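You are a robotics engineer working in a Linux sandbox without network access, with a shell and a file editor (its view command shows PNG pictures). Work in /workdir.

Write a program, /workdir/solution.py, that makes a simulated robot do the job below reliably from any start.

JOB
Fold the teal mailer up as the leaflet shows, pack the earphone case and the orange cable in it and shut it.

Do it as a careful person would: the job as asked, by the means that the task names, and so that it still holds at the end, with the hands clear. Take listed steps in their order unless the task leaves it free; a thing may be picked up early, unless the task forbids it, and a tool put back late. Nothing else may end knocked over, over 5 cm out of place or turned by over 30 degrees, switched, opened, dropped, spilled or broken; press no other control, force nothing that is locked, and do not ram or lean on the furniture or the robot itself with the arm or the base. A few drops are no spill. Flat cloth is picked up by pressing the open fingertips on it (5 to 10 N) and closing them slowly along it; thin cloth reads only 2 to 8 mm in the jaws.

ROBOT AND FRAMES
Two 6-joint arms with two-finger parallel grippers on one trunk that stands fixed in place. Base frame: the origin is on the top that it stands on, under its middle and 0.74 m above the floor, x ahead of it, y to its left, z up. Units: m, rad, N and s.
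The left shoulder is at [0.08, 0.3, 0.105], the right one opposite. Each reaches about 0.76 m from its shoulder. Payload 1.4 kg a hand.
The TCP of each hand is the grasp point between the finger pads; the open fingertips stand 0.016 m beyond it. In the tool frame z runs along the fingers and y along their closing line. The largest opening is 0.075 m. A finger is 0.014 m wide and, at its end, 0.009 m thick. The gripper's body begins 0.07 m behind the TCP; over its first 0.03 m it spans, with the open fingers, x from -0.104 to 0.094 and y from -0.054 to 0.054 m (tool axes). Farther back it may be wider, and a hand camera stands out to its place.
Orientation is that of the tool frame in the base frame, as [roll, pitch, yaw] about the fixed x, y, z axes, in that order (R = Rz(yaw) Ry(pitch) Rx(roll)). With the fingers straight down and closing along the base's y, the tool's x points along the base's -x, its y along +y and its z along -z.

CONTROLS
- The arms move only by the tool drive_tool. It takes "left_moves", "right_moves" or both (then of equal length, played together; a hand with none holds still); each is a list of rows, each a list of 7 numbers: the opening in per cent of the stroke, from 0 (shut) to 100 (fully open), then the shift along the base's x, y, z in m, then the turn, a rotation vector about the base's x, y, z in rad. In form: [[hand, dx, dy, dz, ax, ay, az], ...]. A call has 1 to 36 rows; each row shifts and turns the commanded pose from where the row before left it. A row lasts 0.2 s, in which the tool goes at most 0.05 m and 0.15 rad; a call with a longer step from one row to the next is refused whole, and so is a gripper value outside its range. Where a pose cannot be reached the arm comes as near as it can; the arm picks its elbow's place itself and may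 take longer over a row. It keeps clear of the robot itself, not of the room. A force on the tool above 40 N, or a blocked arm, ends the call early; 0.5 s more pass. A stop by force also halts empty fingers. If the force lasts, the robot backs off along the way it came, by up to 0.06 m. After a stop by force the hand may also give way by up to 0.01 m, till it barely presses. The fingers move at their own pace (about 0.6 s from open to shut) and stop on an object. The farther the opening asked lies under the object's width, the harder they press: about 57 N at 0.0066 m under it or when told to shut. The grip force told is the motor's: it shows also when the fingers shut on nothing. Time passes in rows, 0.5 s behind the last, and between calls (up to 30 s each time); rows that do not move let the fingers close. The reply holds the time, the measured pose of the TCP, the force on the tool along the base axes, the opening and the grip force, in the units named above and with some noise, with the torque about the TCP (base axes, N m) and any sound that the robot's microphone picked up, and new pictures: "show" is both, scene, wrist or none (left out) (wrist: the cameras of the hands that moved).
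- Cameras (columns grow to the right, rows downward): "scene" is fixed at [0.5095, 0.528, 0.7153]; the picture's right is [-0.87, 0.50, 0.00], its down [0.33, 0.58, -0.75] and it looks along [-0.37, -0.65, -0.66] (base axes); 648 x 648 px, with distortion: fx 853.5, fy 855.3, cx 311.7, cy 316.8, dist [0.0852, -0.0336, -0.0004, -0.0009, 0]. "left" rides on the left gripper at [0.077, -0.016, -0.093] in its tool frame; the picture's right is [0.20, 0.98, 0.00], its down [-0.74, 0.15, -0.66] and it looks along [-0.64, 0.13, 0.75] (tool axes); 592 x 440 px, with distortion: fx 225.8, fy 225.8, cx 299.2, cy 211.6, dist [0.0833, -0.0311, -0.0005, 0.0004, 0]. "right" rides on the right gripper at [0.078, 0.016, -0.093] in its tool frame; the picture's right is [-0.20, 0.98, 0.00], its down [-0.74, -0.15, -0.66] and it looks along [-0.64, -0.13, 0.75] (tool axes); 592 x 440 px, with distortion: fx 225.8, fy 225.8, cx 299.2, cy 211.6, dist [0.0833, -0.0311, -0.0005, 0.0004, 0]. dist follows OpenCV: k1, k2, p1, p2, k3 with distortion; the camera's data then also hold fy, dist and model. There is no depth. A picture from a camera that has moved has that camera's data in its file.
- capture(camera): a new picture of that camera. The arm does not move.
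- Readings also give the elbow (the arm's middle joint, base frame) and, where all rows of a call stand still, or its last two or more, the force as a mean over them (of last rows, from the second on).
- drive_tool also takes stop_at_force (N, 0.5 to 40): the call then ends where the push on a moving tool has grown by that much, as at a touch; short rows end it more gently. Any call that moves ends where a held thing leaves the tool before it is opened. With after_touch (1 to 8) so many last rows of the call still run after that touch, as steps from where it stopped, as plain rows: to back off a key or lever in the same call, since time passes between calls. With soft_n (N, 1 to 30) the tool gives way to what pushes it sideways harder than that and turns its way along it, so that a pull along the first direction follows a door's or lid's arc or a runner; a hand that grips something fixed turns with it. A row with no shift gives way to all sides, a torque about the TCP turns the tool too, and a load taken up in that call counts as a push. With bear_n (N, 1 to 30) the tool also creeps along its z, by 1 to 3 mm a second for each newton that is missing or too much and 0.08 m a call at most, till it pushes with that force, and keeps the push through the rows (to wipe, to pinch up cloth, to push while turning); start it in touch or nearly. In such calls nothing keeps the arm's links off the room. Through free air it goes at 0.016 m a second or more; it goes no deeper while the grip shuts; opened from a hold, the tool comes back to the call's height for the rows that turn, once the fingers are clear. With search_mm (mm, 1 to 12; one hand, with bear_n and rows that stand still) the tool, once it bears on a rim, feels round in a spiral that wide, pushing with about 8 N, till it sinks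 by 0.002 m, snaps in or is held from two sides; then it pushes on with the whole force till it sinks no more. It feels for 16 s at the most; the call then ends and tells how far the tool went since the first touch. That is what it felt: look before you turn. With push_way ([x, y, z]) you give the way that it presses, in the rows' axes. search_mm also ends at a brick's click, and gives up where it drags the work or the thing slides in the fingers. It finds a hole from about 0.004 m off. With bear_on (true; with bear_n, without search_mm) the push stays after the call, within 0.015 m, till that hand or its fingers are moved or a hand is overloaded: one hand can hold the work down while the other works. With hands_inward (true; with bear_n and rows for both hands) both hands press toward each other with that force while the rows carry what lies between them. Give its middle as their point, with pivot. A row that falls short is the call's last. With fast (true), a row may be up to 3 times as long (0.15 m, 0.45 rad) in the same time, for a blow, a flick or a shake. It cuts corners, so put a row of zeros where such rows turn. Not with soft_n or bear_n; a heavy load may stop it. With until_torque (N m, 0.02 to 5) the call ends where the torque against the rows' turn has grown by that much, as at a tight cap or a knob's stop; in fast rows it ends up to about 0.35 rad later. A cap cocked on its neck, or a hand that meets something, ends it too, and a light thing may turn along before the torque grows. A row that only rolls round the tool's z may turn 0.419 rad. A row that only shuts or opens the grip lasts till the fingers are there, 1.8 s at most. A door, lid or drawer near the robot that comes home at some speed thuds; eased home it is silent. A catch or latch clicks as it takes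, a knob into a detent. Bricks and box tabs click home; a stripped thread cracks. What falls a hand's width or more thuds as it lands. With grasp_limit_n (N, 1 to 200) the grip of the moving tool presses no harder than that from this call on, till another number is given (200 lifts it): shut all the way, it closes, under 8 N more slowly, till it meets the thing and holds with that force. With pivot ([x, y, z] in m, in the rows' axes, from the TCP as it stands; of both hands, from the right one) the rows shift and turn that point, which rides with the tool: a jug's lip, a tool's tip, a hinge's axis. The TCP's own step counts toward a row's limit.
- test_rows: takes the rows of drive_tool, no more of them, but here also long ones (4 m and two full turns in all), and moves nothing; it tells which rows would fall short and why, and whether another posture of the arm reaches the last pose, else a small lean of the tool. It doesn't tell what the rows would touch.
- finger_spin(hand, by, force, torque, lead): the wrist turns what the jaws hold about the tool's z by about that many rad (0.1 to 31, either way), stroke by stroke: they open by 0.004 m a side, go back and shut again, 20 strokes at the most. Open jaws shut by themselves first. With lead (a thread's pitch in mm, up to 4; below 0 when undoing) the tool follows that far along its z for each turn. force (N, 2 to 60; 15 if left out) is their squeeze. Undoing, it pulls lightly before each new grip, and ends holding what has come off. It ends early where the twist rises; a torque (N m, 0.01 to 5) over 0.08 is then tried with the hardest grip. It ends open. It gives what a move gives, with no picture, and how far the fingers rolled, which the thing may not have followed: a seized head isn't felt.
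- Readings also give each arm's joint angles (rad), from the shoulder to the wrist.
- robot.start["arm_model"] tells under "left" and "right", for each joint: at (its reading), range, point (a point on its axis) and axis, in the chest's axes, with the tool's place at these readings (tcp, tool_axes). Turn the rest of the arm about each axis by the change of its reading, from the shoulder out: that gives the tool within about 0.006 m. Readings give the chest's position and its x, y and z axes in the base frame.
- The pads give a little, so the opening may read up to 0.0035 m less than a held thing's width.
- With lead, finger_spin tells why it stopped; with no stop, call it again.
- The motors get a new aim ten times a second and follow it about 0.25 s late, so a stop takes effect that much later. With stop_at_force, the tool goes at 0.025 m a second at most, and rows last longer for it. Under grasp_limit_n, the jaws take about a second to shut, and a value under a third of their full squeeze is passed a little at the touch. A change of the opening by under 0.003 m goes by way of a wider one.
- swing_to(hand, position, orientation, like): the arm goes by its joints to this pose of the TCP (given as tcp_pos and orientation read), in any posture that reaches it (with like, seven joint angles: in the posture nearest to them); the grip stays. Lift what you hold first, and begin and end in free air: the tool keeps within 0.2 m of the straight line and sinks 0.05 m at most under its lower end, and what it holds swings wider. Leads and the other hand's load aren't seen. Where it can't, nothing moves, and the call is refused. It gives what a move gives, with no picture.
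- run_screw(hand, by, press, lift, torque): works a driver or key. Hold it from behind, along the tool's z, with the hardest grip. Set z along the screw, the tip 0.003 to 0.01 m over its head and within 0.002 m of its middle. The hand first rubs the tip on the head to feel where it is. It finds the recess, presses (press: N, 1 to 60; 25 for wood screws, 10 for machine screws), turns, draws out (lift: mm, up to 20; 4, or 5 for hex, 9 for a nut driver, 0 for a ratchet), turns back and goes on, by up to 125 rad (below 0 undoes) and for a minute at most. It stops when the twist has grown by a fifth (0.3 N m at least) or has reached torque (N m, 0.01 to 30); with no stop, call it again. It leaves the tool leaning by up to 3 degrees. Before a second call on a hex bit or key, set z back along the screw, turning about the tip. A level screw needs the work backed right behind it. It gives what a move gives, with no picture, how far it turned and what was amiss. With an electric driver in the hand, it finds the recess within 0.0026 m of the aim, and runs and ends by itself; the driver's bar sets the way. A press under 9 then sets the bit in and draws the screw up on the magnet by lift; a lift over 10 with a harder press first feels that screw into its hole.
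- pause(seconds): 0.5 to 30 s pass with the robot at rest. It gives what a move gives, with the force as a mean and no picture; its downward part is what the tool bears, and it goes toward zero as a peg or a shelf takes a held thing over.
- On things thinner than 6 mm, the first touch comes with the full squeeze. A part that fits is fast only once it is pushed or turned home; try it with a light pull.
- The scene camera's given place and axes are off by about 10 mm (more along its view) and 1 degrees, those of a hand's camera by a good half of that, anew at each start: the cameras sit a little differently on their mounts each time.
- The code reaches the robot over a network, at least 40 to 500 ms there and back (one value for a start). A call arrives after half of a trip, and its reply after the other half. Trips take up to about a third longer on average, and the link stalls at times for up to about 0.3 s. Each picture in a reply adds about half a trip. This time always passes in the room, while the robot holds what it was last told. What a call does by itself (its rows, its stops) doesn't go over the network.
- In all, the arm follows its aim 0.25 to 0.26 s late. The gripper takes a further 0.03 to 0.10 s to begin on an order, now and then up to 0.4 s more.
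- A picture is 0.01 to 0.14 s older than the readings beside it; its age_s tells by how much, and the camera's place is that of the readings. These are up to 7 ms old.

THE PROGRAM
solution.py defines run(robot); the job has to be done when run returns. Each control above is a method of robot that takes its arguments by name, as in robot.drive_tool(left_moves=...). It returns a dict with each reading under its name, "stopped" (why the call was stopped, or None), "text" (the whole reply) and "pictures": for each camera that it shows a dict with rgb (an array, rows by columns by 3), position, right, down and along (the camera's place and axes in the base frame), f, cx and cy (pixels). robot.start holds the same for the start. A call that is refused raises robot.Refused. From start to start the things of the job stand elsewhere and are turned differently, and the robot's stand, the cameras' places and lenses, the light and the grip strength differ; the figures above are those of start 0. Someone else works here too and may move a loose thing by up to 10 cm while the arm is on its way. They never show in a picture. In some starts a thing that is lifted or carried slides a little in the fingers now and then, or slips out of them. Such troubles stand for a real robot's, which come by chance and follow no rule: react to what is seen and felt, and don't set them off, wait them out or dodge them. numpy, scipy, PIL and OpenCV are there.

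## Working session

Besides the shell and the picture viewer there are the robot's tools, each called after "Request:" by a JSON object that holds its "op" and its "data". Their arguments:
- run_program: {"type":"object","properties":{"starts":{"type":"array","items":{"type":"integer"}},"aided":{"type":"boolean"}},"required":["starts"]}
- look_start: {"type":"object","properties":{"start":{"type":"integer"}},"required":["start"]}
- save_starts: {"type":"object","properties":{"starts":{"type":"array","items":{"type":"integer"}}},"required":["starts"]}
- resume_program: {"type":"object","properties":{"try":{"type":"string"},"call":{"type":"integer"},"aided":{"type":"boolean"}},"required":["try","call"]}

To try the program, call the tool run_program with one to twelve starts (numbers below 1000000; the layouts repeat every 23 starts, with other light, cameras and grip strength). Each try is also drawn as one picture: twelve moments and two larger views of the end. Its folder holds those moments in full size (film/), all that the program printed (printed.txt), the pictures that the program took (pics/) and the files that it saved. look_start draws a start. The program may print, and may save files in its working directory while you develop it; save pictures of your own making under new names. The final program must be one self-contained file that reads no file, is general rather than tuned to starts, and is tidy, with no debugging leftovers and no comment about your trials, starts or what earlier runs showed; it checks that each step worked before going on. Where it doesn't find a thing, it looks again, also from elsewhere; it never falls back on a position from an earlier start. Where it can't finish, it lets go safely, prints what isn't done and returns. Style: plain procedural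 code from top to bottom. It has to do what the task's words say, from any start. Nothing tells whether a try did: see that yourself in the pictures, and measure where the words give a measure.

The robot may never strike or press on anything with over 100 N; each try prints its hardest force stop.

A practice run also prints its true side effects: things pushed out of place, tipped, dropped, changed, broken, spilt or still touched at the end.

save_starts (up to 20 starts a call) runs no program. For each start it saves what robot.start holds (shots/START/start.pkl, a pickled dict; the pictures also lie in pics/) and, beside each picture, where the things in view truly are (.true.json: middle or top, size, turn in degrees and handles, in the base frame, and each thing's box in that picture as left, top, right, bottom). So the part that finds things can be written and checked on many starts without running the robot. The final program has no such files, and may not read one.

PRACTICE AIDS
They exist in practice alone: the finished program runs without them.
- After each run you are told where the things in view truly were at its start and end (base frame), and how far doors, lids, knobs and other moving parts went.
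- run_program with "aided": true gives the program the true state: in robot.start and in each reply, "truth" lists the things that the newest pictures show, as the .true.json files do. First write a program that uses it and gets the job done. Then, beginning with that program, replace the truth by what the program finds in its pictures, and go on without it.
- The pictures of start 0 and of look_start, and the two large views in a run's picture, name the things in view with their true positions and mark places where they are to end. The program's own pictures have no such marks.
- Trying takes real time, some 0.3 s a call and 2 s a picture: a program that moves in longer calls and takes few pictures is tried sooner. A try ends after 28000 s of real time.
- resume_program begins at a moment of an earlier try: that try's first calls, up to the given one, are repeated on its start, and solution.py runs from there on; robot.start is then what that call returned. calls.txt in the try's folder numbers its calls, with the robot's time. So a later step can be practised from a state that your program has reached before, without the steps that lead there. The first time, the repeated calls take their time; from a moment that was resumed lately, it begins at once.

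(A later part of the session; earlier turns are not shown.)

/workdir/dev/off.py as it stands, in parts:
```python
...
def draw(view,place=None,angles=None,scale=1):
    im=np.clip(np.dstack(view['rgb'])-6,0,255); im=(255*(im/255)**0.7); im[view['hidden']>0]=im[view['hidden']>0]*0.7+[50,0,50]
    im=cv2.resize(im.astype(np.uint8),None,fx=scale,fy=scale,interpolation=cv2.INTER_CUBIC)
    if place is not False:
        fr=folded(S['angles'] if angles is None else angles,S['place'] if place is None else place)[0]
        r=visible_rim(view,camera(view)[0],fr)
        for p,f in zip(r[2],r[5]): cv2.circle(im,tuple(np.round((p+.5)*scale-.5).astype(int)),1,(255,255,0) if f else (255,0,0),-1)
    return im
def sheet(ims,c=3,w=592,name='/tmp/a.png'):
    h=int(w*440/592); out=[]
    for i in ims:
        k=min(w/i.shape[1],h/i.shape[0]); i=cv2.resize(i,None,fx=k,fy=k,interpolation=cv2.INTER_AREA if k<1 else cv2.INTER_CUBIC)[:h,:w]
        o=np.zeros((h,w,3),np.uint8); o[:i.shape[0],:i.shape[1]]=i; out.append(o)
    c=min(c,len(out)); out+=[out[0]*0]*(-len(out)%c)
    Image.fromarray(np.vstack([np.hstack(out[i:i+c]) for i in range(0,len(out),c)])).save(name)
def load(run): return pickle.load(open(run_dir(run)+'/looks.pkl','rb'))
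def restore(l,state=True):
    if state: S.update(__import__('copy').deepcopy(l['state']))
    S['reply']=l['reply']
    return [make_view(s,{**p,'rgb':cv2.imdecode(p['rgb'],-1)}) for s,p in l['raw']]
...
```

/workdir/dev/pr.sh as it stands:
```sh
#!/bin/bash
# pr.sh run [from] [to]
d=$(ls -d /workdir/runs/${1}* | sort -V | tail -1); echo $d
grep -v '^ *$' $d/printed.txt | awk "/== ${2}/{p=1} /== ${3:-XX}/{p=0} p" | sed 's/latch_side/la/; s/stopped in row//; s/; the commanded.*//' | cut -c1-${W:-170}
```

```bash
cd /workdir; dev/pr.sh 080 sideR | grep -vE "_front|carry|pick_up|SPOT|find"
```

```text
/workdir/runs/080_start3
== sideR 181
[187] LOOK raise_side:15 316,-15,-3 B=87 Cl=85 EBl=97 EBr=93 EFl=90 EFr=87 F=86 Il=94 Ol=90 Wr=15
[188] flatten_wing:7 r(-67,-116,120) e(-5,3,-1) w0 | 315,-15,-3  B=84 L=-2 Wr=-9
[190] flatten_wing:9 r(-1,-218,99) e(-2,2,-1) w0 | 315,-15,-3  L=1 Wr=2
[194] LOOK raise_side:18 316,-15,-3 B=84 Cl=85 EBl=97 EBr=93 EFl=90 EFr=87 F=86 Il=94 Ol=90 Wr=2
[195] raise_side:19 l(60,49,32) e(1,0,2) w2 r(20,-202,13) e(-2,0,-2) w0 | 313,-12,-5 tilt10 
[196] raise_side:20 l(59,49,22) e(3,4,0) w2 | 315,-12,-6  Cr=7 Ir=6 Or=12
[197] raise_side:21 r(10,-142,93) e(1,0,-3) w0 | 315,-12,-6  Or=62
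[202] LOOK raise_side:23 296,-19,-15 B=84 Cl=85 Cr=5 EBl=90 EBr=93 EFl=90 EFr=87 F=87 Il=94 Ir=5 Ol=90 Or=63 Wr=2
[203] raise_side:24 l(57,47,22) e(1,2,0) w2 r(3,-106,80) e(-1,1,-1) w75 | 296,-17,-17 tilt1 EFr=90 Or=90
[204] raise_side:26 r(1,-72,50) e(3,0,-5) w59 | 295,-17,-17  Cr=80 EFr=96 Ir=11
[206] raise_side:29 l(17,165,126) e(2,1,1) w75 | 295,-17,-17  
[210] LOOK raise_side:30 295,-17,-17 B=84 Cl=85 Cr=81 EBl=90 EBr=94 EFl=90 EFr=93 F=86 Il=94 Ir=10 Ol=90 Or=90 Wr=2
== latchR 210
[211] la:9 r(-5,-81,32) e(4,6,-3) w33 t4 g1 sum232.8 | 294,-7,-18  Cr=91 EBr=91 Ir=53
[212] la:12 r(-6,-87,30) e(6,9,-2) w24 t-2 g2 sum248.3 | 296,-7,-18  EFr=90 Ir=68
[213] la:13 r(-6,-94,31) e(4,14,0) w9 t-1 g56 sum270.4 | 296,2,-17  Cr=69 Ir=111
[214] la:15 r(-6,-93,33) e(7,31,0) w8 t-3 g56 sum270.5 | 300,14,-16 tilt1 
[215] la:16 r(-5,-94,33) e(7,51,0) w9 t-6 g56 sum270.5 | 305,30,-17 tilt1 Cr=72 Ir=108
   HEARD click, click
[216] la:18 r(-5,-96,27) e(8,44,-5) w10 t-2 g16 sum270.6 | 306,30,-17  Cr=80 Ir=100
[217] la:19 r(-3,-94,31) e(3,16,-1) w9 t-1 g15 sum270.3 | 290,7,-16 tilt1 EBr=90
[218] la:23 r(9,-106,72) e(-1,2,-4) w38 t9 g0 sum268.8 | 290,15,-14  
[219] la:26 r(23,-194,124) e(-1,2,-1) w75 t0 g0 sum268.8 | 290,15,-14  
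[223] LOOK la:27 290,15,-14 B=84 Cl=85 Cr=80 EBl=89 EBr=90 EFl=90 EFr=90 F=85 Il=94 Ir=100 Ol=90 Or=90 Wr=2
[224] la:28 r(2,-85,61) e(2,2,-5) w0 t0 g43 sum270.1 | 290,15,-14  Cr=84 Ir=96
[225] la:29 r(19,-164,123) e(-1,1,-2) w75 t0 g0 sum268.8 | 290,15,-14  Ir=94
[229] LOOK la:30 290,15,-14 B=84 Cl=85 Cr=85 EBl=89 EBr=89 EFl=90 EFr=90 F=85 Il=94 Ir=94 Ol=90 Or=90 Wr=2
== centre 229
[233] centre:4 l(14,161,124) e(-1,1,-1) w75 r(29,-167,124) e(0,2,-1) w75 | 303,6,-3  
[237] LOOK centre:5 303,6,-3 B=84 Cl=85 Cr=85 EBl=89 EBr=89 EFl=90 EFr=90 F=86 Il=94 Ir=94 Ol=90 Or=90 Wr=2
== case 237
[238] pack:2 l(-54,280,141) e(2,-2,1) w75 r(-30,-293,138) e(0,4,-2) w75 | 303,6,-3  
[250] pack:11 l(6,33,90) e(1,1,0) w45 | 303,6,-3  
[251] pack:12 l(14,31,11) e(1,-1,4) w45 | 303,6,-3  
[252] pack:13 l(2,32,87) e(2,1,-3) w53 | 308,7,-4  
[255] pack:17 l(14,163,124) e(2,-2,-1) w75 r(16,-166,123) e(-2,0,-2) w75 | 308,7,-4  
[259] LOOK pack:18 308,7,-4 B=84 Cl=85 Cr=85 EBl=90 EBr=90 EFl=90 EFr=90 F=86 Il=94 Ir=94 Ol=90 Or=90 Wr=2
== cable 259
[260] pack:2 l(-63,278,140) e(3,-2,0) w75 r(-29,-297,137) e(1,2,-3) w75 | 308,7,-4  
[282] pack:11 r(-1,-13,89) e(1,1,-1) w19 | 308,7,-4  
[283] pack:12 r(-26,-11,14) e(0,3,7) w19 | 308,7,-4  
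[284] pack:13 r(-3,-12,86) e(-1,2,-4) w28 | 308,7,-4  
[287] pack:17 l(18,166,129) e(-2,1,4) w75 r(20,-163,123) e(0,2,-2) w75 | 308,7,-4  
[291] LOOK pack:18 308,7,-4 B=84 Cl=85 Cr=85 EBl=90 EBr=89 EFl=90 EFr=90 F=86 Il=94 Ir=94 Ol=90 Or=90 Wr=2
== wings 291
[292] grip_lid:1 r(-62,-60,107) e(1,3,0) w2 | 310,8,-4  L=6 Wr=-0
[296] LOOK fold_wings:2 310,8,-4 B=84 Cl=85 Cr=85 EBl=90 EBr=89 EFl=90 EFr=90 F=86 Il=94 Ir=94 L=6 Ol=90 Or=90
[297] fold_wing:10 l(-129,115,119) e(2,1,4) w75 r(-62,-60,107) e(-1,2,0) w2 | 310,8,-4  
[298] fold_wing:11 l(-99,117,118) e(-4,0,1) w75 r(-63,-59,108) e(5,3,2) w2 | 321,2,-7  Wl=15
[299] fold_wing:13 l(-90,111,119) e(-3,1,1) w75 r(-64,-59,107) e(6,2,0) w2 | 322,2,-7  Wl=36
[300] fold_wing:13 l(-82,101,119) e(-1,2,1) w75 r(-63,-59,107) e(6,3,1) w2 | 322,2,-7  Wl=58
[301] fold_wing:13 l(-77,87,119) e(-3,0,2) w75 r(-63,-59,108) e(6,2,1) w2 | 321,3,-6  Wl=84
[302] fold_wing:13 l(-76,74,118) e(-5,0,5) w61 r(-62,-60,107) e(7,2,1) w2 | 321,4,-6  Wl=116
[303] fold_wing:13 l(-65,65,111) e(2,2,4) w42 r(-62,-60,107) e(5,2,1) w2 | 318,7,-5  Wl=130
[304] fold_wing:14 l(-62,61,99) e(2,3,3) w4 r(-62,-60,107) e(2,1,0) w2 | 315,6,-5  Wl=172
[305] release_lid:1 r(-64,-164,136) e(-1,0,-3) w40 | 315,6,-5  L=4
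[306] fold_wing:10 l(-62,60,99) e(2,3,3) w4 r(-131,-114,116) e(0,3,1) w74 | 314,6,-6  
[307] fold_wing:11 l(-63,61,99) e(2,1,3) w4 r(-90,-113,116) e(-5,2,0) w74 | 316,6,-4  Wr=34
[308] fold_wing:13 l(-62,61,99) e(2,1,3) w4 r(-84,-104,117) e(-6,3,0) w74 | 317,6,-3  Wr=55
[309] fold_wing:13 l(-62,61,99) e(3,1,3) w4 r(-80,-95,117) e(-7,2,0) w75 | 318,7,-3  Wr=75
[310] fold_wing:13 l(-63,61,99) e(5,1,3) w4 r(-76,-83,118) e(-7,2,1) w75 | 319,6,-4  Wr=97
[311] fold_wing:13 l(-63,61,99) e(5,1,3) w4 r(-70,-69,116) e(-5,3,2) w60 | 318,4,-5  Wr=124
[312] fold_wing:13 l(-63,61,99) e(4,1,2) w4 r(-60,-59,108) e(-1,2,1) w42 | 315,2,-7  Wr=136
[313] fold_wing:14 l(-63,62,99) e(4,2,3) w4 r(-62,-54,101) e(4,3,5) w5 | 318,6,-4  Wr=172
[314] release_wing:4 l(-42,159,140) e(-1,-1,1) w55 | 316,8,-3  Wl=103
[318] LOOK fold_wings:7 316,8,-3 B=85 Cl=85 Cr=85 EBl=90 EBr=90 EFl=90 EFr=90 F=86 Il=94 Ir=94 L=3 Ol=90 Or=90 Wl=103 Wr=172
== shut 318
[319] fold_tuck:7 l(-135,7,201) e(0,2,-1) w75 | 316,8,-3  
[320] fold_tuck:8 l(-90,6,203) e(-7,0,2) w75 r(-59,-54,101) e(0,3,5) w5 | 318,6,-4  L=8 T=14
[321] fold_tuck:9 l(-79,7,188) e(-13,-3,15) w75 r(-56,-53,101) e(6,0,5) w6 | 322,-1,-6  B=87
[322] fold_tuck:10 l(-74,2,179) e(-7,-8,31) w66 r(-53,-54,102) e(12,-1,5) w6 | 325,-3,-7  B=90 L=5
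[323] fold_tuck:11 l(-85,17,120) e(-22,8,-32) w40 r(-56,-53,102) e(13,1,6) w6 | 328,0,-5  L=0 T=4
[324] release_wing:4 r(-29,-157,138) e(-2,2,-2) w55 | 325,1,-10  L=3 Wr=103
[328] LOOK close_lid:3 325,1,-10 B=90 Cl=85 Cr=85 EBl=90 EBr=90 EFl=90 EFr=90 F=86 Il=94 Ir=95 L=3 Ol=90 Or=90 T=4 Wl=103 Wr=103
[329] shut_lid:8 l(-63,6,107) e(-21,7,-26) w41 | 364,-6,-19 tilt14 F=72
[330] shut_lid:9 r(-111,-39,34) e(-2,-1,-2) w0 | 364,-6,-19 tilt14 
[331] shut_lid:11 l(-101,13,98) e(-23,10,-22) w41 r(-161,-13,37) e(2,1,1) w0 | 414,-1,-3 tilt93 F=86
   HEARD thud, thud, thud
[332] shut_lid:11 l(19,20,89) e(-17,-19,-17) w41 r(20,-51,38) e(2,5,2) w0 | 298,26,-73  
[333] shut_lid:11 l(22,24,81) e(-16,-18,-13) w41 r(21,-48,40) e(3,8,4) w0 | 298,26,-73  
[334] shut_lid:11 l(24,28,73) e(-15,-18,-10) w41 r(23,-47,40) e(5,9,4) w0 | 298,26,-73  
[335] shut_lid:12 l(41,57,75) e(-4,1,-8) w50 r(16,-54,38) e(-2,2,2) w0 | 298,26,-73  
[336] shut_lid:13 l(44,71,68) e(-9,0,-15) w70 | 298,26,-73  
[337] shut_lid:14 l(34,69,39) e(-19,-4,-29) w70 | 298,26,-73  
[339] shut_lid:16 l(47,76,151) e(0,0,1) w70 r(121,-125,96) e(-5,0,-4) w0 | 298,26,-73  
[340] shut_lid:18 l(-105,111,126) e(2,0,1) w75 r(183,-40,124) e(-5,-2,-1) w75 | 298,26,-73  
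[344] LOOK shut_lid:19 298,26,-73 B=90 Cl=85 Cr=85 EBl=90 EBr=90 EFl=90 EFr=90 F=86 Il=94 Ir=95 L=3 Ol=90 Or=90 T=4 Wl=103 Wr=103
```

```bash
cd /workdir; cat dev/p10.py | head -70; dev/pr.sh 069 >/dev/null; grep -v '^ *$' runs/069_start16/printed.txt | cut -c1-170 | tail -42
```

```text
def pack(s,name,width,u,v,pitch,yaw=0):
    h=hand(s); t=S['truth'][name]; c=np.array(t['centre'][:2]+[0.]); y0=(t['yaw']-(-90 if s>0 else 10)+90)%180-90+(-90 if s>0 else 10)
    P=lambda z,g:(c+[0,0,z/1000+0.018],ori(y0),g)
    drive([{h:P(80,100)}],show='wrist'); rp('above',[h])
    drive([{h:P(25,100)},{h:P(5,100),'step':0.01}],show='wrist'); rp('down',[h])
    drive([{h:P(5,0),'n':5}],grasp_limit_n=30); rp('grip',[h])
    B=lambda u,z,p,g=0:A(u,v,z,rot('z',S['a'])@rot('y',p)@ori(-90*s+yaw),g)
    drive([{h:P(88,0),'step':0.02},{h:B(u*.2+4,88,0)}],step=0.03,show='both'); rp('over',[h]); print(S['truth'][name])
    drive([{h:B(u*.5,50,pitch*.5)},{h:B(u*.85,28,pitch)},{h:B(u,6,pitch),'step':0.008}],step=0.015,show='both'); rp('in',[h]); print(S['truth'][name])
    g=(width+7)/0.75
    drive([{h:B(u,6,pitch,g),'n':4},{h:B(u*.85,30,pitch,g)},{h:B(u*.5,50,pitch*.5,g)},{h:B(u*.2+4,88,0,g)}],step=0.015,grasp_limit_n=200,show='both'); rp('out',[h]); print(S['truth'][name])
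    drive([{h:M(s,0,190,110,90,40,-80,100)}])
[134] ready l(-136,4,201) e(-1,-1,-1) w75   [316, 3, 3] 92.0 1 B=85 Cl=88 Cr=87 EBl=90 EBr=90 F=89 Ir=92 Or=90 Wl=103 Wr=172
[135] tuck l(-91,3,198) e(-22,-7,4) w74 r(-60,-58,98) e(15,-1,5) w5   [315, 2, 2] 94.0 0 B=85 Cl=88 Cr=87 EBl=90 EBr=90 F=89 Ir=92 L=3 Or=90 T=30 Wl=103 Wr=172
[136] tuck l(-64,2,174) e(-4,-15,26) w75 r(-58,-58,98) e(8,-1,4) w5   [316, 0, 2] 93.0 0 B=85 Cl=88 Cr=87 EBl=90 EBr=90 F=89 Ir=92 L=3 Or=90 T=65 Wl=103 Wr=172
[137] tuck l(-59,5,143) e(16,-16,36) w66 r(-56,-59,98) e(-6,-1,0) w5   [318, 2, 2] 95.0 0 B=85 Cl=88 Cr=87 EBl=90 EBr=90 Il=92 Ir=92 Or=90 T=107 Wl=103 Wr=172
[138] V l(-54,5,147) e(10,-19,40) w41 r(-56,-58,98) e(2,0,1) w5   [319, 4, 3] 96.0 1 B=85 Cl=88 Cr=87 EBl=90 EBr=90 Il=92 Ir=92 Or=90 T=111 Wl=103 Wr=172
STOPPED stopped in row 4 (left hand): the held thing left the tool; the commanded pose is now the measured one
[140] let go l(-49,7,143) e(15,-18,37) w40 r(-39,-158,137) e(-2,2,-2) w55   [320, 8, 2] 97.0 0 B=85 Cl=88 Cr=87 EBl=90 EBr=90 Il=92 Ir=92 L=5 Or=90 T=115 Wl=103 Wr=104
[141] lid l(-2,6,125) e(22,-14,24) w42   [320, 8, 2] 97.0 0 B=87 Cl=88 Cr=87 EBl=90 EBr=90 F=89 Il=92 L=35 Ol=90 T=115 Wl=103 Wr=104
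[142] brace l(-2,5,125) e(22,-14,24) w42 r(-79,-22,34) e(-5,0,-2) w0   [319, 8, 2] 97.0 0 B=87 Cl=88 Cr=87 EBr=90 F=89 Il=92 Ir=92 L=35 Or=90 T=115 Wl=103 Wr=104
[143] lid l(3,5,111) e(20,-12,19) w42 r(-71,-21,37) e(-4,1,-2) w0   [311, 7, 2] 96.0 0 B=87 Cl=88 Cr=87 EBr=90 F=89 Il=92 Ir=92 L=50 Or=90 T=115 Wl=103 Wr=104
[144] lid l(11,5,100) e(19,-10,14) w42 r(-71,-22,37) e(-7,0,-4) w0   [310, 8, 2] 96.0 0 B=87 Cl=88 Cr=87 EBr=90 F=89 Il=92 Ir=92 L=61 Or=90 T=115 Wl=103 Wr=104
[145] lid l(15,6,88) e(18,-7,9) w42 r(-71,-21,37) e(-10,0,-6) w0   [310, 8, 2] 96.0 0 B=87 Cl=88 Cr=87 EBr=90 F=89 Il=92 Ir=92 L=71 Or=90 T=115 Wl=103 Wr=104
STOPPED stopped in row 1 (left hand): the held thing left the tool; the commanded pose is now the measured one
[147] lid l(18,6,80) e(16,-5,9) w41 r(-70,-22,37) e(-12,0,-8) w0   [308, 8, 2] 98.0 0 B=87 Cl=88 Cr=87 EBr=90 F=88 Il=92 Ir=92 L=77 Or=90 T=114 Wl=103 Wr=103
[148] free l(29,8,78) e(-10,-1,4) w50   [318, 12, 2] 98.0 0 B=87 Cl=87 Cr=87 EBr=90 F=85 Il=92 Ir=92 L=78 Ol=90 T=103 Wl=103 Wr=103
[149] free l(46,10,72) e(-4,-3,7) w70   [328, 15, 2] 97.0 0 B=87 Cl=87 Cr=87 EBr=90 F=84 Il=92 Ir=92 L=87 Ol=90 T=90 Wl=103 Wr=103
[150] down l(52,9,63) e(9,-16,31) w70   [328, 15, 2] 97.0 0 B=87 Cl=87 Cr=87 EBr=90 F=84 Il=92 Ir=92 L=95 Ol=90 T=84 Wl=103 Wr=103
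[151] held l(52,9,63) e(9,-16,31) w70   [328, 15, 2] 97.0 0 B=87 Cl=87 Cr=87 EBr=90 F=84 Il=92 Ir=92 L=95 Ol=90 T=84 Wl=103 Wr=103
[152] off l(54,16,143) e(-5,4,-6) w70   [328, 15, 2] 97.0 0 B=87 Cl=87 Cr=87 EBr=90 F=84 Il=92 Ir=92 L=95 Ol=90 Or=90 T=84 Wl=103 Wr=103
[153] end l(53,16,143) e(-6,3,-6) w70   [328, 15, 2] 97.0 0 B=87 Cl=87 Cr=87 EBr=90 F=84 Il=92 Ir=92 L=95 Ol=90 Or=90 T=84 Wl=103 Wr=103
```

```bash
cd /workdir; grep -n "def tuck" -A42 dev/p9.py | cut -c1-260; sed -n 1,16p dev/p9.py | cut -c1-260
```

```text
45:def tuck(s,k=0.22):
46-    h=hand(s)
47-    def P(f,roll,rho=33,off=6):
48-        p,n=on('T',dict(B=BB,T=f),-229.1-rho,35,off)
49-        return push(s,Sd(s,p,75,37.5+9*np.clip((110-f)/60,0,1),roll),n*spring(k,f,rho))
50-    drive([{h:Sd(s,(-90,150,190),75,46,-10)},{h:Sd(s,(-90,35,205),75,46,-10)}]); rp('ready',[h])
51-    drive([P(0,-10),P(25,-15),P(50,-20),P(75,-25),P(95,-30)],step=0.012); rp('tuck')
52-    drive([dict(corner(s,0,100,(0,0,-4),extra=12),n=3),dict(corner(s,0,103,(0,0,-4)),n=3)]); rp('V')
53-
54-def shut(s):
55-    h=hand(s)
56-    for Ls in ((12,24,36),(48,58),(64,69)):
57-        drive([corner(s,L,120,(0,0,-4)) for L in Ls],step=0.012); rp('lid',[h])
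58-    P=lambda L,w,roll,D:push(s,Sd(s,lid_pt(80,35,L,6),w,-w/2-4,roll),(0,0,-D))
59-    drive([dict(P(72,55,28,3),n=3),dict(P(80,70,5,4),n=3)]); rp('free',[h])
60-    drive([P(92,70,0,8)],step=0.008); rp('down',[h]); wait(8); rp('held',[h])
61-    drive([{h:Sd(s,(20,35,85),70,-39),'step':0.01},{h:Sd(s,(20,150,130),70,-39)}]); rp('off',[h]); wait(5); rp('end',[h])
62-
63-def follow(way,gain=0.8,most=12,tag=None,**kw):
64-    """drive through the poses one at a time, adding to each command what the joints have lagged so far"""
65-    lag=S.setdefault('lag',{})
66-    for w in way:
67-        cmd={}; want={}
68-        for h in HANDS:
69-            if h in w:
70-                want[h]=ik(h,*w[h][:2],joints(h))[0]
71-                p,R,_,_=fk(h,want[h]+lag.get(h,0)); cmd[h]=(p,R,w[h][2])
72-        drive([cmd],step=0.012,**kw)
73-        for h in want:
74-            d=lag.get(h,0)+gain*(want[h]-joints(h))
75-            over=np.abs(KP*d/(most*np.array([.35,.35,.35,.22,.2,.06]))).max()
76-            lag[h]=d/max(over,1)
77-        if tag:
78-            rp(tag+' '+' '.join(str(qerr(h)[1]) for h in want),list(want))
79-
80:def tuck(s):
81-    h,k=hand(s),hand(-s); H=Sd(-s,lid_pt(30,59,off=-3),0,0,tilt=70)
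82-    def P(f,roll,rho=36,off=6):
83-        p,n=on('T',dict(B=BB,T=f),-229.1-rho,35,off)
84-        return {h:Sd(s,p,75,37.5+9*np.clip((110-f)/60,0,1),roll),k:H}
85-    drive([{h:Sd(s,(-90,150,190),75,46,-10)},{h:Sd(s,(-90,35,210),75,46,-10)}]); rp('ready',[h])
86-    S['lag']={}
87-    follow([P(0,-10),P(15,-10),P(30,-15),P(42,-15),P(54,-20),P(66,-20),P(78,-25),P(90,-30),P(100,-30)],tag='tuck')
88-    follow([{**corner(s,0,100,extra=14),k:H},{**corner(s,0,103),k:H}],tag='V')
89-
90-def lid_hold(s,w=0,v=62,r=42): return Sd(s,lid_pt(r,v),w,0)
91-def wing_hold(s,w=0): return Sd(s,lid_pt(32,58,off=-3),w,0,tilt=70)
92-
93-def grip_lid(s):
94-    h=hand(s); P=lambda w,v=62,r=42:lid_hold(s,w,v,r)
95-    drive([{h:P(75,165,75)},{h:P(75),'step':0.02},{h:P(36),'n':2}]+close(h,P,36)); rp('grip')
96-
97-def ungrip_lid(s):
98-    h=hand(s); P=lambda w,v=62,r=42:lid_hold(s,w,v,r)
99-    drive([{h:P(w)} for w in (8,16,26,40)]+[{h:P(40,165,75)}]); rp('ungrip',[h])
100-
101-def wing(s,H):
102-    h,k=hand(s),hand(-s)
103-    def P(f,rho=41,r=54,off=3):
104-        p,n=on('Wl',dict(B=BB,Wl=f),-119.2-r,82+rho,off)
105-        w=75 if f<100 else min(75,p[0]-lid_pt(r,0,off=0)[0]+(150-f)*0.7)
106-        return {h:Sd(s,p,w,w/2+9*np.clip((110-f)/40,0,1),tilt=np.interp(f,(75,135),(61,70))),k:H}
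107-    drive([{h:Sd(s,(-85,170,125),75,46)},P(-20,off=10)]); rp('ready',[h])
108-    S['lag']={}
109-    follow([P(8),P(26),P(44),P(62),P(80,40),P(98,38,50),P(116,35,45),P(135,32,40)],tag='wing')
110-    drive([{h:wing_hold(s,w),k:H} for w in (24,16,11,7,4,0,0)],step=0.012); rp('pinch')
111-
112-def unwing(s):
113-    h=hand(s); Q=lambda w,v,r=32:Sd(s,lid_pt(r,v,off=0),w,-w/2+2,tilt=np.interp(v,(60,110),(70,60)))
114-    drive([{h:Q(12,58)},{h:Q(25,60)},{h:Q(40,65)},{h:Q(52,78)},{h:Q(55,105,45)},{h:Q(55,160,75)}],step=0.02); rp('let go')
115-
116:def tuck(s,H):
117-    h,k=hand(s),hand(-s)
118-    def P(f,roll,rho=38,off=6):
119-        p,n=on('T',dict(B=BB,T=f),-229.1-rho,35,off)
120-        return {h:Sd(s,p,75,37.5+9*np.clip((110-f)/60,0,1),roll),k:H}
121-    drive([{h:Sd(s,(-90,150,190),75,46,-10)},{h:Sd(s,(-90,35,210),75,46,-10)}]); rp('ready',[h])
122-    S['lag']={}
123-    follow([P(5,-10),P(22,-10),P(38,-15),P(54,-20),P(70,-20),P(85,-25),P(100,-30)],tag='tuck')
124-    follow([{**corner(s,0,100,extra=14),k:H},{**corner(s,0,103),k:H}],tag='V')
125-
126-def crease(f,M0): return M0*np.interp(f,(-5,12,45,90,150),(0,0.9,1,1.2,1.5))*1000
127-
128-def wing(s,H):
129-    h,k=hand(s),hand(-s)
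130-    def P(f,rho=38,r=52,off=3,load=1):
131-        p,n=on('Wl',dict(B=BB,Wl=f),-119.2-r,82+rho,off); F=n*crease(f,0.09)/rho*load
132-        w=75 if f<100 else min(75,p[0]-lid_pt(r,0,off=0)[0]+(150-f)*0.6)
133-        p=p+[6*F[0]-1.5*F[1],0,0]
134-        return {**push(s,Sd(s,p,w,w/2+9*np.clip((110-f)/40,0,1),tilt=np.interp(f,(75,135),(61,70))),F),**push(-s,H,F*[-1,1,0])}
135-    drive([{h:Sd(s,(-85,170,125),75,46)},P(-20,off=10)]); rp('ready',[h])
136-    for w in ([P(0),P(12),P(30)],[P(50)],[P(70)],[P(90)],[P(110,36,48)],[P(130,33,42,load=0.4)]):
137-        drive(w,step=0.01); rp('wing')
138-    drive([{h:wing_hold(s,w),k:H} for w in (24,16,11,7,4,0,0)],step=0.012); rp('pinch')
139-
140-def corner(s,L,T,F=(0,0,0),rho=31,v=12,extra=0,roll=None):
141-    a=dict(B=BB,L=L,T=T)
142-    p,n=on('T',a,-229.1-rho,v,0); q,m=on('L',a,-229.1+rho,v,0); d=p-q
143-    w=np.linalg.norm(d)+extra
144-    return push(s,Sd(s,q,w,-w/2,np.degrees(np.arctan2(-d[2],d[0])) if roll is None else roll),F)
145-
146:def tuck(s,H):
147-    h,k=hand(s),hand(-s)
148-    def P(f,roll,rho=36,off=5):
149-        p,n=on('T',dict(B=BB,T=f),-229.1-rho,12,off); F=n*crease(f,0.13)/rho
150-        p=p+[3*F[0]-1*F[2],0,0]
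151-        return {**push(s,Sd(s,p,75,37.5+9*np.clip((110-f)/60,0,1),roll),F),**push(-s,H,F*[-1,0,0])}
152-    drive([{h:Sd(s,(-90,150,190),75,46,-10)},{h:Sd(s,(-90,12,210),75,46,-10)}]); rp('ready',[h])
153-    for w in ([P(0,-10),P(12,-10),P(30,-10)],[P(50,-15)],[P(70,-20)],[P(90,-25)],[P(102,-30)]):
154-        drive(w,step=0.01); rp('tuck')
155-    drive([{**corner(s,0,100,(0,0,-4),extra=14),k:H,'n':3},{**corner(s,0,105,(0,0,-3)),'n':3}]); rp('V')
156-
157-def shut(s):
158-    h=hand(s)
159-    for Ls in ((12,24),(36,48),(58,),(64,69)):
160-        drive([corner(s,L,120,(0,0,-4)) for L in Ls],step=0.012); rp('lid',[h])
161-    P=lambda L,w,roll,D:push(s,Sd(s,lid_pt(80,12,L,6),w,-w/2-4,roll),(0,0,-D))
162-    drive([dict(P(72,55,28,3),n=3),dict(P(80,70,5,4),n=3)]); rp('free',[h])
163-    drive([P(92,70,0,8)],step=0.008); rp('down',[h]); wait(8); rp('held',[h])
164-    drive([{h:Sd(s,(20,12,85),70,-39),'step':0.01},{h:Sd(s,(-10,150,120),70,-39)}]); rp('off',[h]); wait(5); rp('end',[h])
165-
166-def corner(s,L,T,F=(0,0,0),rho=34,v=12,extra=0,off=0,roll=None):
167-    a=dict(B=BB,L=L,T=T)
168-    p,n=on('T',a,-229.1-rho,v,off); q,m=on('L',a,-229.1+rho,v,0); d=p-q
169-    w=min(75,np.linalg.norm(d)+extra)
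170-    return push(s,Sd(s,p,w,w/2,np.degrees(np.arctan2(-d[2],d[0])) if roll is None else roll),F)
171-
172:def tuck(s,H):
173-    h,k=hand(s),hand(-s)
174-    def P(f,roll,rho=39,w=75,load=1):
175-        p,n=on('T',dict(B=BB,T=f),-229.1-rho,12,np.interp(f,(0,50),(5,-2))); F=n*crease(f,0.14)/rho*load
176-        p=p+[3*F[0]-1*F[2],0,0]
177-        return {**push(s,Sd(s,p,w,w/2+9*np.clip((110-f)/60,0,1),roll),F),**push(-s,H,F*[-1,0,0])}
178-    drive([{h:Sd(s,(-90,150,190),75,46,-10)},{h:Sd(s,(-90,12,210),75,46,-10)}]); rp('ready',[h])
179-    for w in ([P(0,-10),P(12,-10),P(30,-10)],[P(50,-15),P(70,-20)],[P(90,-25),P(105,-28)],[P(120,-28,38,58,0.9)],[P(128,-26,37,40,0.7)]):
180-        drive(w,step=0.01); rp('tuck')
181-    drive([{**corner(s,0,130,(0,0,-3),off=-2),k:H,'n':3},{**corner(s,0,130,(0,0,-2)),'n':3}]); rp('V')
182-
183-def shut(s):
184-    h=hand(s)
185-    for Ls in ((12,24),(36,48),(58,),(64,69)):
186-        drive([corner(s,L,130,(0.5,0,-2)) for L in Ls],step=0.012); rp('lid',[h])
187-    P=lambda L,w,roll,D:push(s,Sd(s,lid_pt(78,12,L,3),w,-w/2-2,roll),(0,0,-D))
188-    drive([dict(P(70,42,30,2),n=3)]); rp('free',[h])
189-    drive([dict(P(72,55,15,2),n=3),dict(P(78,70,0,3),n=3)]); rp('free',[h])
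190-    drive([P(92,70,0,7)],step=0.008); rp('down',[h]); wait(8); rp('held',[h])
191-    drive([{h:Sd(s,(20,12,75),70,-39),'step':0.01},{h:Sd(s,(20,12,150),70,-39,tilt=50)}]); rp('off',[h]); wait(5); rp('end',[h])
192-
193-def corner(s,L,T,N=0,rho=31,v=5,extra=4,off=0,roll=None):
194-    a=dict(B=BB,L=L,T=T)
195-    p,n=on('T',a,-229.1-rho,v,off); q,m=on('L',a,-229.1+rho,v,0); d=p-q
196-    w=min(75,np.linalg.norm(d)+extra); e=np.radians(180-BB-L)
197-    F=-N*np.array([np.cos(e),0,np.sin(e)])+np.interp(L,(0,12,70),(0,0.9,1.2))*m
198-    return push(s,Sd(s,p,w,w/2,np.degrees(np.arctan2(-d[2],d[0])) if roll is None else roll),F)
199-
200:def tuck(s,H):
201-    h,k=hand(s),hand(-s)
202-    def P(f,roll,rho=38,w=75,load=1):
203-        p,n=on('T',dict(B=BB,T=f),-229.1-rho,5,np.interp(f,(0,50),(5,-2))); F=n*crease(f,0.14)/rho*load
204-        p=p+[3*F[0]-1*F[2],0,0]
205-        return {**push(s,Sd(s,p,w,w/2+9*np.clip((110-f)/60,0,1),roll),F),**push(-s,H,F*[-1,0,0])}
206-    drive([{h:Sd(s,(-90,150,190),75,46,-10)},{h:Sd(s,(-90,5,210),75,46,-10)}]); rp('ready',[h])
207-    for w in ([P(0,-10),P(12,-10),P(30,-10)],[P(50,-15),P(70,-20)],[P(90,-25),P(108,-28,36,66)]):
208-        drive(w,step=0.01); rp('tuck')
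209-    drive([{**corner(s,0,112,5.5,off=-2),k:H,'n':4}]); rp('V')
210-
211-def shut(s):
212-    h,k=hand(s),hand(-s)
213-    Br=lambda u,v,z:Sd(-s,(u,v,z),0,0,tilt=52,az=118)
214-    drive([corner(s,L,112,5.5) for L in (12,24,34)],step=0.012); rp('lid',[h]); frame()
215-    drive([{k:Sd(-s,(-80,140,70),0,0,tilt=55,az=100)},{k:Br(-88,22,38)},{k:Br(-74,22,36),'step':0.008}]); rp('brace')
216-    for Ls in ((46,),(56,),(64,),(72,)):
217-        drive([{**corner(s,L,112,6),**push(-s,Br(-72,22,36),(np.interp(L,(40,70),(0.5,2.5)),0,0))} for L in Ls],step=0.012); rp('lid')
218-    P=lambda L,w,roll,D:push(s,Sd(s,lid_pt(80,5,L,3),w,-w/2-2,roll),(0,0,-D))
219-    drive([{**P(73,50,25,2),k:Br(-72,22,36),'n':4}]); rp('free',[h])
220-    drive([dict(P(76,60,10,2),n=3),dict(P(82,70,0,3),n=3)]); rp('free',[h])
221-    drive([P(92,70,0,7)],step=0.008); rp('down',[h]); wait(8); rp('held',[h])
222-    drive([{h:Sd(s,(20,5,75),70,-39),k:Br(-85,25,45),'step':0.01},{h:Sd(s,(20,12,150),70,-39,tilt=50),k:Br(-85,150,100)}]); rp('off',[h]); wait(5); rp('end',[h])

TILT=61
BB=88
def Sd(s,p,w,y,roll=0,tilt=None,az=90):
    """hand from the side, jaws along u, w apart; the point y ahead of their middle is at p"""
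    R=rot('z',S['a'])@rot('y',roll)@rot('z',-S['a'])@lean(s*az,tilt or TILT,s*(az-180))
    return A(p[0],s*p[1],p[2],R,np.clip(w/0.75,0,100),s*y)

def lid_pt(r,v,L=0,off=-1.5,B=None): return on('L',dict(B=B or BB,L=L),-119.2-r,v,off)[0]

def close(h,P,w0,w1=0):
    ws=[w for w in (34,27,21,16,11,7,4,0,0) if w1<=w<w0]
    return [{h:P(w)} for w in ws]

def grip_lid(s):
    h=hand(s); P=lambda w,v=68,r=42:Sd(s,lid_pt(r,v),w,0)
```

```bash
cd /workdir; dev/pr.sh 080 case wings | grep -E "SPOT|pick|find"; cat > /tmp/v.py <<'E'
exec(open('/workdir/dev/off.py').read())
L=load('080'); print([(l['n'],l['tag']) for l in L])
ims=[]
for l in L:
    if l['n'] in (254,286,291,296,318):
        for v in restore(l): ims.append(draw(v,False))
sheet(ims,4,480)
E
python3 /tmp/v.py
```

```text
   SPOT earphone case [238.3 292.3 102.1   0.9] ('234,288,10', 102)
   SPOT earphone case [238.3 292.3 102.1   0.9] ('234,288,10', 102)
[244] pick_up:13 l(-76,282,72) e(2,-2,2) w75 | 303,6,-3  
   SPOT earphone case [237.5 291.3 102.1   0.9] ('234,288,10', 102)
[247] pick_up:18 l(-78,281,6) e(0,-1,2) w75 | 303,6,-3  
[248] pick_up:19 l(-77,282,6) e(1,0,2) w45 | 303,6,-3  
[249] pick_up:20 l(-79,283,69) e(0,0,-1) w45 | 303,6,-3  
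   SPOT earphone case [323.   33.   90.    0.9] ('320,36,13', 86)
   SPOT orange cable [242.  345.  180.    0.2] None
[265] find:6 l(-63,278,140) e(3,-2,0) w75 r(-29,-297,137) e(1,2,-3) w75 | 308,7,-4  
   SPOT orange cable [241.  345.  180.    0.2] None
[270] find:6 l(-72,410,140) e(2,0,0) w75 r(-21,-429,137) e(0,0,-3) w75 | 308,7,-4  
   SPOT orange cable [ 203.2 -428.3    9.2    0.6] ('202,-424,9', -169)
   SPOT orange cable [ 203.2 -428.3    9.2    0.6] ('202,-424,9', -169)
[276] pick_up:13 r(-79,-437,68) e(-1,3,-2) w75 | 308,7,-4  
   SPOT orange cable [ 201.1 -427.     8.1    0.6] ('202,-424,9', -169)
[279] pick_up:18 r(-80,-436,4) e(0,3,0) w75 | 308,7,-4  
[280] pick_up:19 r(-82,-436,2) e(-2,3,-2) w19 | 308,7,-4  
[281] pick_up:20 r(-81,-437,65) e(-1,2,-5) w19 | 308,7,-4  
   SPOT orange cable [281.5  -0.7  87.    0.7] ('281,-1,12', -94)
[(175, 'latch_side:27'), (181, 'latch_side:30'), (187, 'raise_side:15'), (194, 'raise_side:18'), (202, 'raise_side:23'), (210, 'raise_side:30'), (223, 'latch_side:27'), (229, 'latch_side:30'), (237, 'centre:5'), (242, 'pack:3'), (246, 'pick_up:14'), (254, 'pack:15'), (259, 'pack:18'), (264, 'pack:3'), (269, 'find:7'), (274, 'find:7'), (278, 'pick_up:14'), (286, 'pack:15'), (291, 'pack:18'), (296, 'fold_wings:2'), (318, 'fold_wings:7'), (328, 'close_lid:3'), (344, 'shut_lid:19')]
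```

View /tmp/a.png

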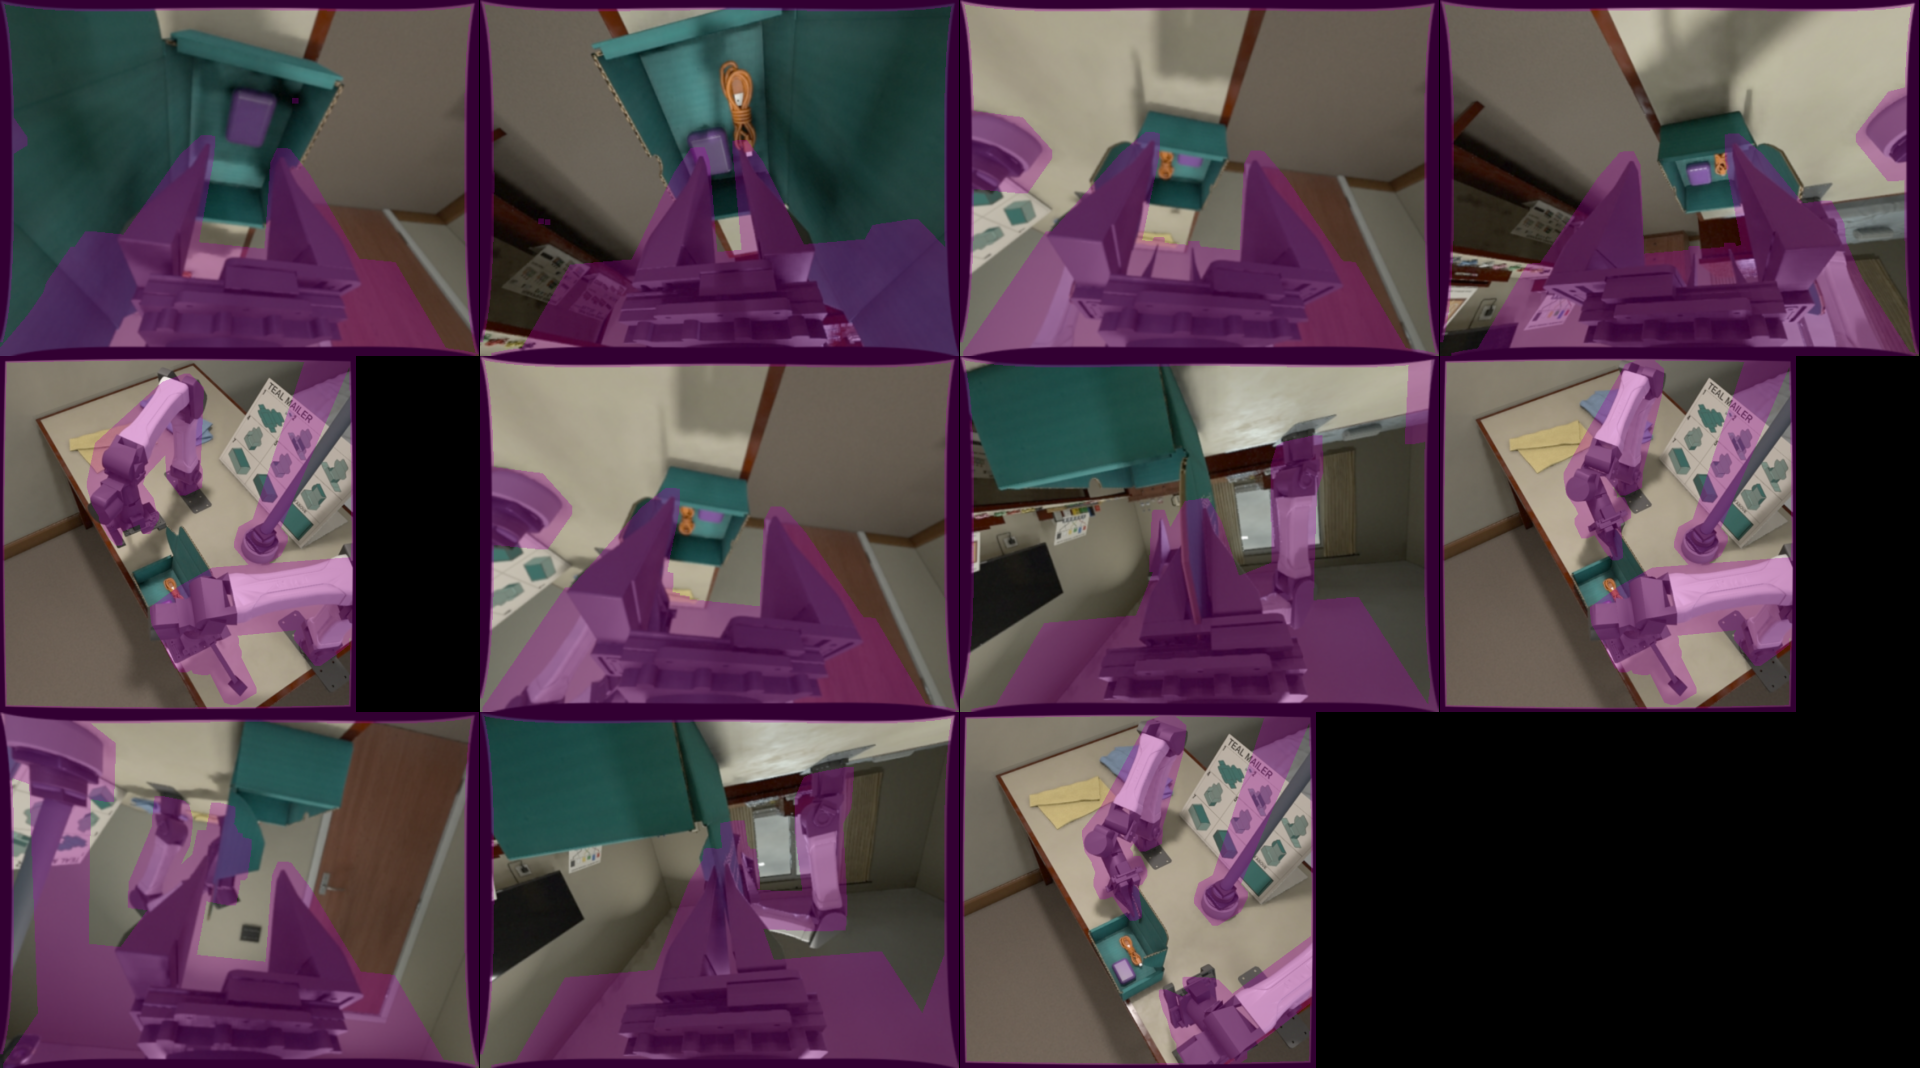

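```bash
cd /workdir; ls; ls src dev; wc -l src/*.py dev/*.py; ls runs | tail -30
```

```text
__pycache__
dev
pics
runs
shots
solution.py
src
start0
dev:
chk.py
col.pkl
col2.pkl
crop.py
dry.py
e1.py
e2.py
e3.py
e4.py
e5.py
e6.py
e7.py
e8.py
e9.py
ed.py
fitcol.py
fitcol2.py
fitcol3.py
geo.py
geo0.py
lib.py
m.py
mk.py
mk.sh
off.py
p1.py
p10.py
p2.py
p3.py
p4.py
p5.py
p6.py
p7.py
p8.py
p9.py
pr.sh
rect.py
sheet.py
shim.py
spheres.pkl
tl.py
top.py
truth.py
v0.py

src:
a_core.py
b_vision.py
c_find.py
d_steps.py
e_close.py
y_run.py
   305 src/a_core.py
   214 src/b_vision.py
    64 src/c_find.py
   440 src/d_steps.py
   138 src/e_close.py
     9 src/y_run.py
    18 dev/chk.py
     7 dev/crop.py
    29 dev/dry.py
    21 dev/e1.py
    18 dev/e2.py
    17 dev/e3.py
    24 dev/e4.py
    19 dev/e5.py
    35 dev/e6.py
    21 dev/e7.py
    13 dev/e8.py
    19 dev/e9.py
    13 dev/ed.py
    23 dev/fitcol.py
    39 dev/fitcol2.py
    26 dev/fitcol3.py
    65 dev/geo.py
    17 dev/geo0.py
   421 dev/lib.py
    29 dev/m.py
    14 dev/mk.py
    34 dev/off.py
    15 dev/p1.py
    13 dev/p10.py
    35 dev/p2.py
    20 dev/p3.py
    60 dev/p4.py
    56 dev/p5.py
   181 dev/p6.py
   218 dev/p7.py
    24 dev/p8.py
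   222 dev/p9.py
    18 dev/rect.py
    20 dev/sheet.py
    96 dev/shim.py
    12 dev/tl.py
    16 dev/top.py
    17 dev/truth.py
   109 dev/v0.py
  3224 total
073_start12
073_start16
073_start20
073_start3
074_start16
074_start4
074_start9
075_start16
075_start4
075_start9
076_start12
076_start16
076_start20
076_start3
076_start4
076_start9
077_start16
077_start20
077_start3
077_start9
078_start1
078_start12
078_start15
078_start16
078_start20
078_start3
078_start7
078_start9
079_start3
080_start3
```

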